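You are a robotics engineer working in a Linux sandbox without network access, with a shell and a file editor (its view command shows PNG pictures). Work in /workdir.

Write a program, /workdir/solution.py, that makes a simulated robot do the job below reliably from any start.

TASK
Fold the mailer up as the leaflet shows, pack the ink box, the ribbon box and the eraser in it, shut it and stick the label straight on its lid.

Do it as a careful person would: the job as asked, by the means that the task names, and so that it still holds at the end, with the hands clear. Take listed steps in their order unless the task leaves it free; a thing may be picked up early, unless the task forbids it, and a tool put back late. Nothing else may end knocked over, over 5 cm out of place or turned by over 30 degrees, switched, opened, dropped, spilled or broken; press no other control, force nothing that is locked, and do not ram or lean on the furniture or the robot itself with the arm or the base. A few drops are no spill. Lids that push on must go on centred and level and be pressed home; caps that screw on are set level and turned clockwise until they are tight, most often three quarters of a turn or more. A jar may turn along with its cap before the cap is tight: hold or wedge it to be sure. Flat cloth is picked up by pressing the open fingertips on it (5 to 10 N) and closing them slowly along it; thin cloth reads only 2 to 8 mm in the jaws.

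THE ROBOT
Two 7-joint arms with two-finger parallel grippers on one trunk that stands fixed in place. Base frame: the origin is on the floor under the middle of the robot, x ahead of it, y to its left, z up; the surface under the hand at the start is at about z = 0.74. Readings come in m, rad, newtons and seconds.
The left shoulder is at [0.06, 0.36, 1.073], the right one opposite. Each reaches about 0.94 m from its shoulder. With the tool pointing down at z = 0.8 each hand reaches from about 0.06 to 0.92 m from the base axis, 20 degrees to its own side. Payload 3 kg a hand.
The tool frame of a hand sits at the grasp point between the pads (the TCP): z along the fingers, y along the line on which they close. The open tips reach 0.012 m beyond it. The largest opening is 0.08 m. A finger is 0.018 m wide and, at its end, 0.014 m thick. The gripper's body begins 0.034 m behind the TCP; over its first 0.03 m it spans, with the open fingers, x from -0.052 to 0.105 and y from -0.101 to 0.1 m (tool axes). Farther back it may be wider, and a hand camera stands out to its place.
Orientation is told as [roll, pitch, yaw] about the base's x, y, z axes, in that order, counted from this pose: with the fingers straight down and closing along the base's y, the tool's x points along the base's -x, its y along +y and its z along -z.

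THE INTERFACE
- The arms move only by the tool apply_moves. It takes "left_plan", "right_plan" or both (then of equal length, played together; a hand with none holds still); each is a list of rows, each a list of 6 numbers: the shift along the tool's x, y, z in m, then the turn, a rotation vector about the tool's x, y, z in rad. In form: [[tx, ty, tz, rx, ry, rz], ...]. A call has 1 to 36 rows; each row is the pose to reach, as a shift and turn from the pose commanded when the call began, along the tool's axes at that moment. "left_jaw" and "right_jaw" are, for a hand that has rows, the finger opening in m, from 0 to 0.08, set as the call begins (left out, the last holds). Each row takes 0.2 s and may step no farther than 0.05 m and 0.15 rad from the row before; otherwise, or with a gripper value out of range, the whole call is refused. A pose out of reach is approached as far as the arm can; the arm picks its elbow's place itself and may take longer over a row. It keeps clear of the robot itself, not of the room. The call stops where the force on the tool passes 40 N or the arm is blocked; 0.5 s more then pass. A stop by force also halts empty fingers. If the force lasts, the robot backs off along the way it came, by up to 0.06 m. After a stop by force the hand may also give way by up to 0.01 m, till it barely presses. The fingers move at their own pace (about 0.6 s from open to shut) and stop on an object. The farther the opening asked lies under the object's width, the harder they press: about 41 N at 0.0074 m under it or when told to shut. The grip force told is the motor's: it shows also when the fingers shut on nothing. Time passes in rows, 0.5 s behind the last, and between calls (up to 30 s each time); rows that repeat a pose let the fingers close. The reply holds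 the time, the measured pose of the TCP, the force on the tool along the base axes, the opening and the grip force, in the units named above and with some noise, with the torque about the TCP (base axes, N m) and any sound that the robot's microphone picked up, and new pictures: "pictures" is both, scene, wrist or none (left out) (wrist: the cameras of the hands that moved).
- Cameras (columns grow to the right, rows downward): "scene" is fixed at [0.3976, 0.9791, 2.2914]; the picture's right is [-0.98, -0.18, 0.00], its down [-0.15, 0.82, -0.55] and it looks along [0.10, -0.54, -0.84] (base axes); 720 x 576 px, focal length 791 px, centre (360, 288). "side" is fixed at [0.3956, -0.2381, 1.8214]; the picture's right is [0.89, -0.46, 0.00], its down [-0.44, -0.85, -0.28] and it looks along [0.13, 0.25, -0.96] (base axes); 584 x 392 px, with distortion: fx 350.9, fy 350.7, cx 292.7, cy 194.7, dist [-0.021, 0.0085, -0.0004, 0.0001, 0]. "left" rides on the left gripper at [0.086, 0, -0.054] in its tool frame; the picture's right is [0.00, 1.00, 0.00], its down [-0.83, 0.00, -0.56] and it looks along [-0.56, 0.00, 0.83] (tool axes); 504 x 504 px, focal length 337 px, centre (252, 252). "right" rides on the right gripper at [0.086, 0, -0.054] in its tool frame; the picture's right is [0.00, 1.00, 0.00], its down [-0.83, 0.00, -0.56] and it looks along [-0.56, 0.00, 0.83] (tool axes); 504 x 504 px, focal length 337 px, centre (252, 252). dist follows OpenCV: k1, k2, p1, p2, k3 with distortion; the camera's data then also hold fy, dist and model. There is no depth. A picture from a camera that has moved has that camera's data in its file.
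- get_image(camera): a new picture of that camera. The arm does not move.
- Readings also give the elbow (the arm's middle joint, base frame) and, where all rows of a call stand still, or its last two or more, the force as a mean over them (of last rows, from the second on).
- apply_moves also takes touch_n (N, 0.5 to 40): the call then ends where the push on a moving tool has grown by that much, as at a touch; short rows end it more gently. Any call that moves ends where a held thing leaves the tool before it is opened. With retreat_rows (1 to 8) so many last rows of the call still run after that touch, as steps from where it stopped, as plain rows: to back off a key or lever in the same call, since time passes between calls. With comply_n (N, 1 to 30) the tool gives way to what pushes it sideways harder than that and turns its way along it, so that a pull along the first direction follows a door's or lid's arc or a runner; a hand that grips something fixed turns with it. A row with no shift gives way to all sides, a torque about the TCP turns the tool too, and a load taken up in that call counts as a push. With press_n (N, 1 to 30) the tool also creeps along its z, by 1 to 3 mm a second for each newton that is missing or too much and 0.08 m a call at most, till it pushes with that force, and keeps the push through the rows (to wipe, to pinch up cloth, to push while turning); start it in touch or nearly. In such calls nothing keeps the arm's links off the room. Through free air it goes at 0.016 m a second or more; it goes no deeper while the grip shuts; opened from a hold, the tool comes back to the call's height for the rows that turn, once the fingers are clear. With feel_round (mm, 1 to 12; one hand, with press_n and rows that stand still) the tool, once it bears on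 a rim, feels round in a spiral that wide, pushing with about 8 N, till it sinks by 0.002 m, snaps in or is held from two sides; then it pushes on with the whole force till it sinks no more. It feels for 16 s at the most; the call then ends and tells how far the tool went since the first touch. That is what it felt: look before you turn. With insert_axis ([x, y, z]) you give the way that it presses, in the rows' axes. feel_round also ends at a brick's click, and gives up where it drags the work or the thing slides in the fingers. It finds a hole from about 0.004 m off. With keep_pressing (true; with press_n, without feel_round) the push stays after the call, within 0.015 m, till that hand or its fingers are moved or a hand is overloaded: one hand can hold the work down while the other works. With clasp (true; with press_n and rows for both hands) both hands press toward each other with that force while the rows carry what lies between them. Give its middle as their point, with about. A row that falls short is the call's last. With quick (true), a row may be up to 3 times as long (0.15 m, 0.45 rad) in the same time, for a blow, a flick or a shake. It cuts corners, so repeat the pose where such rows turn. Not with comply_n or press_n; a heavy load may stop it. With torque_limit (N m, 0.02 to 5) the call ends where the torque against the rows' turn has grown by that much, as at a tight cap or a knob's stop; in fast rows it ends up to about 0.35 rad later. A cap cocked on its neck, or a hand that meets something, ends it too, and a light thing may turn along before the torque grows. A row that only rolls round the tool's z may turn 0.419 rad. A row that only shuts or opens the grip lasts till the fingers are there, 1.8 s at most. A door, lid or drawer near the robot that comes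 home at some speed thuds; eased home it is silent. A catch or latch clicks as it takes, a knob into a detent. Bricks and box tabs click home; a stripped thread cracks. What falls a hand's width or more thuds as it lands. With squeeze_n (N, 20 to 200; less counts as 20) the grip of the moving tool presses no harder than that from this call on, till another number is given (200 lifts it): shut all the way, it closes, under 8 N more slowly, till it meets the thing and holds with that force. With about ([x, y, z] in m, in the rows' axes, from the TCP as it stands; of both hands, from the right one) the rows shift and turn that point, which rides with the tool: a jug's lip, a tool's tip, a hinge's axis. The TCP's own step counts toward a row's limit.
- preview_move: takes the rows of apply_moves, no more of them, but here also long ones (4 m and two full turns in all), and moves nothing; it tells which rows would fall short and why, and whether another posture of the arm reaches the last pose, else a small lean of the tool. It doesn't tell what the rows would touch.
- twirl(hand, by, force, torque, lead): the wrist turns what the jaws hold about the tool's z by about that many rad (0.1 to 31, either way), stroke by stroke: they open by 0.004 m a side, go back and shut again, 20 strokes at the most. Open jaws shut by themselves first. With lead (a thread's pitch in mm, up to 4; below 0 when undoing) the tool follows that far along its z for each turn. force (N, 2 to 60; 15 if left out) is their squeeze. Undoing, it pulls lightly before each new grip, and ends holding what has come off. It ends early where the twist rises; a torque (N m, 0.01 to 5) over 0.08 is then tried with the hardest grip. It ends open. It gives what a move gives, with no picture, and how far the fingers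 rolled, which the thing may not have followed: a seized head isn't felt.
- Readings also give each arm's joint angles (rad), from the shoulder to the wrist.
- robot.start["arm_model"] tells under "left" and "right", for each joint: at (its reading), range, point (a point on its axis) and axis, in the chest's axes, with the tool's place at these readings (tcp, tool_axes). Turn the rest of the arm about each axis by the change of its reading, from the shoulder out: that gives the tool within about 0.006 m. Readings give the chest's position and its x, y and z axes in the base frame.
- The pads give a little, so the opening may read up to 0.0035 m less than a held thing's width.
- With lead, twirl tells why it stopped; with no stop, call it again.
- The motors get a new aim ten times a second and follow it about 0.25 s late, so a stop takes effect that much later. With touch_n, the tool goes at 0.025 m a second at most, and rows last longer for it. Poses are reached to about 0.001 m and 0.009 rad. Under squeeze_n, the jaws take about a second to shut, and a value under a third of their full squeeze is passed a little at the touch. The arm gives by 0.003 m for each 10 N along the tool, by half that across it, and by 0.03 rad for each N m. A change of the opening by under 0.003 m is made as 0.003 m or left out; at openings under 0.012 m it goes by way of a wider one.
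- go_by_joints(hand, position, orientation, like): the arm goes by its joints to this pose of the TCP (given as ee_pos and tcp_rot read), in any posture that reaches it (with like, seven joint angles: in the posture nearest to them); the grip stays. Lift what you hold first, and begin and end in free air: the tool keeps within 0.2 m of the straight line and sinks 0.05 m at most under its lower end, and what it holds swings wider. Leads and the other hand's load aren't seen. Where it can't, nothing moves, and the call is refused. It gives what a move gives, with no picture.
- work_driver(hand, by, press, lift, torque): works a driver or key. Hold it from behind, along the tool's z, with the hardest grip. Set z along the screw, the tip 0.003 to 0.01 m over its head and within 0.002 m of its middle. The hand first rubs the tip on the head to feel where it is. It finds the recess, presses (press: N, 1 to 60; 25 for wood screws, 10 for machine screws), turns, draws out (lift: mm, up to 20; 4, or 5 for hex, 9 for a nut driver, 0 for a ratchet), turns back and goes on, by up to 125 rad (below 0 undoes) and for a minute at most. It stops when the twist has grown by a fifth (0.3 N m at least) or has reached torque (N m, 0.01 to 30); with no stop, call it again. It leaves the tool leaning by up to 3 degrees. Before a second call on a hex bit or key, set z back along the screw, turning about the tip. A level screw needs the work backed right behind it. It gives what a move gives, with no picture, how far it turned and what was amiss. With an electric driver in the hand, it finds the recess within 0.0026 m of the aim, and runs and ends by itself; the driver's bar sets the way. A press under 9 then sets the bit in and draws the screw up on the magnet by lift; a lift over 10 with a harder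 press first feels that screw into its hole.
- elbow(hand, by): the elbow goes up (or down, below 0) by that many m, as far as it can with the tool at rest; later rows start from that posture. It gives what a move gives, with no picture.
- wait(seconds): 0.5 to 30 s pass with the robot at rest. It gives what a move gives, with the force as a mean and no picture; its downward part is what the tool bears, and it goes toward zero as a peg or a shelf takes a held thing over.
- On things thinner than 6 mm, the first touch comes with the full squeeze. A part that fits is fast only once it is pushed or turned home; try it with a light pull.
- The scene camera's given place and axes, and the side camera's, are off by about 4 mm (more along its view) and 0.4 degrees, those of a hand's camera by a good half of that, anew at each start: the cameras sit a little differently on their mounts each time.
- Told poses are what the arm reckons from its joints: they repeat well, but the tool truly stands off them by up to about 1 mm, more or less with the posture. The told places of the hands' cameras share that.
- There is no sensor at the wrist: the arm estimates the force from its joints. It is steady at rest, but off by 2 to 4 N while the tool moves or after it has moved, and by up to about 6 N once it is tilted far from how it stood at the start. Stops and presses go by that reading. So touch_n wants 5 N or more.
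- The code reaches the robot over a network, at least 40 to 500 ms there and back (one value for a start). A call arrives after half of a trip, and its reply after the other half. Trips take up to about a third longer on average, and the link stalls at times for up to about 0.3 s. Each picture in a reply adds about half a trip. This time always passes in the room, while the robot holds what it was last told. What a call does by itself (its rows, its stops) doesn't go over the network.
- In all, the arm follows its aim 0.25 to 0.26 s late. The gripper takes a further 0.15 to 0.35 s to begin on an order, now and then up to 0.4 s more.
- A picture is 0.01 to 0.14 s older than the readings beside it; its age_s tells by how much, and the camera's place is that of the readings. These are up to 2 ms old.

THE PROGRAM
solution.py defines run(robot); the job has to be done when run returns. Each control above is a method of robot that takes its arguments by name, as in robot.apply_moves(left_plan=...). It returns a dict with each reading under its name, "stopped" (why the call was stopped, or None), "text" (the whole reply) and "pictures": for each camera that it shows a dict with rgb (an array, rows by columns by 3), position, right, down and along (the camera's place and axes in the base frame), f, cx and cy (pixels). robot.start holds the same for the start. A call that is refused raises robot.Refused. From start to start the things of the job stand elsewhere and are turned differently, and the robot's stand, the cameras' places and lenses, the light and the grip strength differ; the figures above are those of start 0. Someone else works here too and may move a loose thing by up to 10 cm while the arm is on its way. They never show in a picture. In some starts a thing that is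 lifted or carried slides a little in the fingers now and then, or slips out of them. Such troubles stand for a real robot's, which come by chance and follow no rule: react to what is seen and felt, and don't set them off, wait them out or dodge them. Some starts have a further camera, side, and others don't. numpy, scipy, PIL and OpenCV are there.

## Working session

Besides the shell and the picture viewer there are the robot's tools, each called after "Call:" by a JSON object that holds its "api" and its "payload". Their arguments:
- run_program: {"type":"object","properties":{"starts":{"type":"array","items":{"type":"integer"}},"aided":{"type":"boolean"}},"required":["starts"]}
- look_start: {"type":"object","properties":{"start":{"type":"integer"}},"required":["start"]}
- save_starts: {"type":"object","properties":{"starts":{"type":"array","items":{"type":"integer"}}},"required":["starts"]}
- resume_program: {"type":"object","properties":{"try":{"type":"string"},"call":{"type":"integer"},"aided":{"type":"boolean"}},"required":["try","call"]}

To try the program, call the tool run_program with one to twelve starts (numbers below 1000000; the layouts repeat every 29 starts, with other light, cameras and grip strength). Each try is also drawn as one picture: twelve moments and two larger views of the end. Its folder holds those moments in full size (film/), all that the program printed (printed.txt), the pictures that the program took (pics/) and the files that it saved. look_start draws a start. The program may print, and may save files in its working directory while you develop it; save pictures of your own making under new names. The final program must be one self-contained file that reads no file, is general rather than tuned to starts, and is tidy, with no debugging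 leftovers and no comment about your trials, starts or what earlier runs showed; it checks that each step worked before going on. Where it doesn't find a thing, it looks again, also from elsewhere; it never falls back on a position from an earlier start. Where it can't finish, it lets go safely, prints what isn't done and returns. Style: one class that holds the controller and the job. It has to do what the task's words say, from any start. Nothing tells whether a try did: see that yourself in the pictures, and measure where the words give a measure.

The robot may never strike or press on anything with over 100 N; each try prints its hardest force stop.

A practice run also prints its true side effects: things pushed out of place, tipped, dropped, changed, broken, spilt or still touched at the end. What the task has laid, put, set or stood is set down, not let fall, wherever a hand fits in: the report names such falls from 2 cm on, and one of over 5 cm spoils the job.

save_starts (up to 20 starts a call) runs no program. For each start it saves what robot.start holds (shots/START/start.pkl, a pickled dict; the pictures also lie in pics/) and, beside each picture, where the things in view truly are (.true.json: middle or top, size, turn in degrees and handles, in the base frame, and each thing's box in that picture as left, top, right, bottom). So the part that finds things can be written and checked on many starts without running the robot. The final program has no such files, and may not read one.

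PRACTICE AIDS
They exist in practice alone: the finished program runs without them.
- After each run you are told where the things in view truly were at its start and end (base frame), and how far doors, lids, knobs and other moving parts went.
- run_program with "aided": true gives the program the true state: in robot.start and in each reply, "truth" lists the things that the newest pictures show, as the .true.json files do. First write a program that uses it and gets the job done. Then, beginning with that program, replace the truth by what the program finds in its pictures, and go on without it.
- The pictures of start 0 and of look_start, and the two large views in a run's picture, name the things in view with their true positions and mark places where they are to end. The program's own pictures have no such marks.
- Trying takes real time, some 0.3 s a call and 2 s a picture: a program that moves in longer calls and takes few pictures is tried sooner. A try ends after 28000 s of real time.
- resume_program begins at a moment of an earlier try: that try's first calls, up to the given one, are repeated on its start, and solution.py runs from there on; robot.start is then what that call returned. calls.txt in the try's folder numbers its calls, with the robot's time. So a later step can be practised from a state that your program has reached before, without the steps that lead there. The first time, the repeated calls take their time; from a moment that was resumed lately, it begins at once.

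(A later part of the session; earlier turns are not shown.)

```bash
cd /workdir; ls; wc -l src/* dev/*.py
```

```text
__pycache__
dev
pics
runs
shots
solution.py
src
start0
tmp
   136 src/a_head.py
   115 src/b_motion.py
   205 src/c_vision.py
   304 src/d_table.py
   349 src/e_fold.py
     9 dev/cols.py
     9 dev/ed.py
    12 dev/fk.py
    12 dev/layouts.py
   188 dev/lib.py
    70 dev/model.py
    14 dev/mont.py
     0 dev/probe.py
    19 dev/rect.py
   217 dev/steps.py
    70 dev/stub.py
    22 dev/tops.py
    29 dev/vt.py
  1780 total
```

```bash
cd /workdir; cat src/a_head.py src/b_motion.py
```

```text
"""Folds the mailer, packs it, shuts it and labels it.

Lengths are in mm and angles in degrees. A hand's pose is a 4x4 matrix with the tool's axes
and its origin between the fingertips. The mailer's frame has its origin under the middle of
the base panel, y toward the lid and z up.
"""
import re

import cv2
import numpy as np
from scipy.optimize import least_squares
from scipy.spatial.transform import Rotation

TABLE = 740.0
TIP = 12.0
PIXEL = 0.5
HANDS = ('left', 'right')
SIGN = {'left': -1, 'right': 1}
PARTNER = {'left': 'right', 'right': 'left'}
DOWN = np.diag([1.0, -1.0, -1.0])
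CAMERA = np.array([86.0, 0.0, -54.0 - TIP])
CAMERA_AXIS = np.array([-0.56, 0.0, 0.83])

CARD = 3.0
# name: parent, direction away from the hinge, the hinge's place in that direction, outline when flat
MIDDLE_PANELS = {
    'base': (None, None, None, [(93.3, -51.5), (93.3, 51.5)]),
    'front': ('base', (0, -1), 51.5, [(90, -107.5), (90, -51.5)]),
    'back': ('base', (0, 1), 51.5, [(90, 51.5), (90, 108.3)]),
    'lid': ('back', (0, 1), 108.3, [(82, 108.3), (82, 208)]),
    'tuck': ('lid', (0, 1), 208, [(76.5, 208), (76.5, 236), (74.5, 244.5), (70, 250.5), (62, 255.5), (54, 257)]),
}
EAR = [(90, 54), (132.5, 54), (136, 58), (136, 89), (113, 103.5), (90, 105)]
SIDE_PANELS = {
    'front ear': ('front', 90, [(x, -y) for x, y in EAR]),
    'back ear': ('back', 90, EAR),
    'wing': ('lid', 82, [(82, 110), (90, 111.5), (99, 116), (108, 123.5), (120, 138), (128.5, 152), (128.5, 183), (82, 199)]),
    'outer': ('base', 93.3, [(93.3, -52.5), (150.4, -52.5), (150.4, 52.5), (93.3, 52.5)]),
    'ridge': ('outer', 150.4, [(150.4, -48.5), (157.1, -48.5), (157.1, 48.5), (150.4, 48.5)]),
    'inner': ('ridge', 157.1, [(157.1, -48.3), (210, -45.7), (210, 45.7), (157.1, 48.3)]),
}
PANELS = {name: (parent, out, hinge, np.array(half + [(-x, y) for x, y in half[::-1]]))
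          for name, (parent, out, hinge, half) in MIDDLE_PANELS.items()}
PANELS.update({f'{side} {name}': (parent if parent in MIDDLE_PANELS else f'{side} {parent}', (sign, 0), hinge,
                                  np.array(outline) * [sign, 1])
               for side, sign in SIGN.items() for name, (parent, hinge, outline) in SIDE_PANELS.items()})
HINGES = list(PANELS)[1:]
ITEMS = {'ink box': (72, 44, 18), 'ribbon box': (76, 40, 17), 'eraser': (66, 30, 17)}

CELL = 5
GRID = np.stack(np.meshgrid(np.arange(100, 1050, CELL), np.arange(-700, 750, CELL), [TABLE], indexing='ij'), -1)[:, :, 0]
# What the hands sweep while they fold, in the mailer's frame: near the table, and lower than an item.
WORK_ZONE = [(90, -135), (305, -50), (305, 20), (250, 200), (125, 305), (25, 315)]
LOW_ZONE = [(90, -140), (280, -50), (280, 20), (150, 200), (40, 290)]
HAND_OUTLINE = np.array([(x, y, 0) for x in (-26, 26) for y in np.linspace(-102, 102, 9)]
                        + [(x, y, 0) for x in (-53, 65, 106) for y in (-19, 19)] + [(0, -102, 0), (0, 102, 0)])


def cos(degrees):
    return np.cos(np.radians(degrees))


def sin(degrees):
    return np.sin(np.radians(degrees))


def spin(vector):
    """The turn given by a rotation vector in rad."""
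    return cv2.Rodrigues(np.asarray(vector, float))[0]


def rot(axis, degrees):
    """The turn about the axis 'x', 'y' or 'z'."""
    return spin(np.radians(degrees) * np.eye(3)['xyz'.index(axis)])


def pose(point, turn=np.eye(3), at=(0, 0, 0)):
    """The pose with this turn whose own point `at` lies at `point`."""
    matrix = np.eye(4)
    matrix[:3, :3] = turn
    matrix[:3, 3] = np.asarray(point, float) - turn @ np.asarray(at, float)
    return matrix


def hand(azimuth, lean=0, roll=0):
    """Fingers down, camera toward `azimuth`; the body leans that way and rolls to its left."""
    return rot('z', azimuth) @ rot('y', lean) @ rot('x', -roll) @ DOWN


def flat(x, y, yaw):
    """A frame on the table."""
    return pose([x, y, TABLE], rot('z', yaw))


def polar(radius, degrees, across=0):
    """The point at `radius` along a ray and `across` behind it (clockwise)."""
    return np.array([radius * cos(degrees) + across * sin(degrees), radius * sin(degrees) - across * cos(degrees)])


def raised(target, height):
    return pose([0, 0, height]) @ target


def heading(matrix):
    return np.degrees(np.arctan2(matrix[1, 0], matrix[0, 0]))


def corners(*spans):
    return np.stack(np.meshgrid(*spans), -1).reshape(-1, len(spans))


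def apply(matrix, points):
    return np.asarray(points, float) @ matrix[:3, :3].T + matrix[:3, 3]


def wrap(degrees, period=360):
    return (degrees + period / 2) % period - period / 2


class MailerJob:
    """The controller of both arms and the job that they do."""

    def __init__(self, robot):
        self.robot = robot
        self.reading = robot.start
        self.aim = {name: self.measured(name) for name in HANDS}
        self.jaw = {}
        self.mount = {name: np.eye(4) for name in HANDS}
        self.grey = {}
        self.brown = {name: np.array([0.23, -0.015]) for name in HANDS}
        self.base = None
        self.main, self.other = 'right', 'left'
        self.items = {}
        self.edge = self.room = self.footing = None
        self.angle = dict.fromkeys(HINGES, 0.0)

    # ---------------------------------------------------------------- moving

    def measured(self, name):
        turn = Rotation.from_euler('xyz', self.reading[name + '_tcp_rot']).as_matrix() @ hand(180)
        return pose(1000 * np.array(self.reading[name + '_ee_pos']), turn, (0, 0, -TIP))

    def rows(self, name, poses):
        """The poses as rows of apply_moves."""
        shift = pose([0, 0, -TIP])
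        start = np.linalg.inv(self.aim[name] @ shift)
        steps = [start @ target @ shift for target in poses]
        return [[*(step[:3, 3] / 1000).tolist(), *Rotation.from_matrix(step[:3, :3]).as_rotvec().tolist()]
                for step in steps]

    def subdivide(self, paths, step, turn):
        """Paths of equal length whose rows are at most `step` mm and `turn` degrees apart."""
        legs = max(len(path) for path in paths.values())
        paths = {name: [self.aim[name], *path, *[path[-1]] * (legs - len(path))] for name, path in paths.items()}
        result = {name: [] for name in paths}
        for leg in range(legs):
            ends = {name: (path[leg], path[leg + 1]) for name, path in paths.items()}
            turns = {name: Rotation.from_matrix(a[:3, :3].T @ b[:3, :3]) for name, (a, b) in ends.items()}
            count = max(max(np.linalg.norm(b[:3, 3] - a[:3, 3]) / step, np.degrees(turns[name].magnitude()) / turn)
                        for name, (a, b) in ends.items())
            count = int(np.ceil(count - 1e-6))
            for name, (a, b) in ends.items():
                for part in np.arange(1, count + 1) / count:
                    result[name].append(pose(a[:3, 3] + part * (b[:3, 3] - a[:3, 3]),
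                                             a[:3, :3] @ (turns[name] ** part).as_matrix()))
        return result

    def move(self, paths, step=30, turn=7, rest=1, jaw=None, **options):
        """Takes the hands through their poses. Returns whether a touch that was asked for ended it."""
        paths = {name: path + [paths[name][-1]] * (rest + (not path)) for name, path in self.subdivide(paths, step, turn).items()}
        orders = {}
        for name in paths:
            if jaw not in (None, self.jaw.get(name)):
                self.jaw[name], orders[name + '_jaw'] = jaw, jaw / 1000
        while any(paths.values()):
            plans = {name: self.rows(name, path[:22]) for name, path in paths.items()}
            count = len(next(iter(plans.values())))
            self.reading = self.robot.apply_moves(**{name + '_plan': rows for name, rows in plans.items()},
                                                  **orders, **options)
            orders, stop = {}, self.reading['stopped']
            short = 'out of reach' in self.reading['text']
            for name, path in paths.items():
                self.aim[name] = self.measured(name) if stop or short else path[count - 1]
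            if stop and 'as was asked' in stop:
                return True
            if stop and 'left the tool' in stop:
                count = int(re.search(r'row (\d+)', stop).group(1)) - 1
            elif stop or short:
                raise RuntimeError(stop or 'a pose is out of reach')
            paths = {name: path[count:] for name, path in paths.items()}
        return False

    def settle(self, targets, **options):
        """Moves through free air and takes up what the hands stand off their aim."""
        self.move({name: [target] for name, target in targets.items()}, step=20, rest=2, **options)
        for name in targets:
            if np.linalg.norm((self.measured(name) - self.aim[name])[:3, 3]) < 3:
                self.aim[name] = self.measured(name)

    @staticmethod
    def twist(name, target):
        """The hand's heading, counted outward from straight ahead, in the range that its wrist can turn through."""
        side = np.cross(target[:3, 1], [0, 0, -1])
        return wrap(-SIGN[name] * np.degrees(np.arctan2(side[1], side[0])) - 125) + 125

    def travel(self, name, target, height=110, jaw=None):
        """Goes up, out to its own side, along while it turns the way round that the wrist allows, in and down."""
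        start, sign = self.aim[name], SIGN[name]
        twists = self.twist(name, start), self.twist(name, target)
        if np.linalg.norm((target - start)[:2, 3]) > 25 or np.ptp(twists) > 20:
            first, last = (raised(end, max(TABLE + height - end[2, 3], 0)) for end in (start, target))
            out, back = (pose([0, -sign * max(sign * (end - self.aim[PARTNER[name]])[1, 3] + 280, 0), 0]) @ end
                         for end in (first, last))
            halfway = [pose((out + back)[:3, 3] / 2, hand(-sign * np.mean(twists)))] * int(np.ptp(twists) > 140)
            self.move({name: [first, out, *halfway, back]}, step=40, turn=8, rest=0, jaw=jaw)
            self.straighten(name)
            self.move({name: [last, target]})
        else:
            self.move({name: [target]}, jaw=jaw)

    def withdraw(self, name):
        self.travel(name, pose([480, -380 * SIGN[name], 1040], hand(180)), height=200)

    def straighten(self, name):
        """Keeps the elbow up and a little outward, away from the other arm; the hand ends where it is."""
        target, joints = self.aim[name], np.array(self.reading[name + '_joint angles'])
        x, y = apply(target, (0, 0, -220))[:2] - (60, -360 * SIGN[name])
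        bearing = SIGN[name] * np.arctan2(y, x)
        like = np.array([bearing - 0.2, joints[1], 0.2, joints[3], 0, joints[5],
                         np.radians(self.twist(name, target) - 180) + bearing])
        if abs(joints[2] - like[2]) > 0.25 or abs(joints[4]) > 2:
            angles = Rotation.from_matrix(target[:3, :3] @ hand(180).T).as_euler('xyz')
            try:
                self.reading = self.robot.go_by_joints(hand=name, position=(apply(target, (0, 0, -TIP)) / 1000).tolist(),
                                                       orientation=angles.tolist(), like=like.tolist())
            except self.robot.Refused:
                return
            self.aim[name] = self.measured(name)

    def recover(self, trouble):
        """Lets go and lifts both hands after a step has failed."""
        print('starting over after:', trouble)
        self.aim = {name: self.measured(name) for name in HANDS}
        for name in HANDS:
            if self.aim[name][2, 3] < TABLE + 150:
                self.let_go(name, 20)

    def viewpoint(self, target, turn, distance):
        """The pose from which the hand's camera looks at `target`."""
        return pose(target, turn, CAMERA + distance * CAMERA_AXIS)
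```

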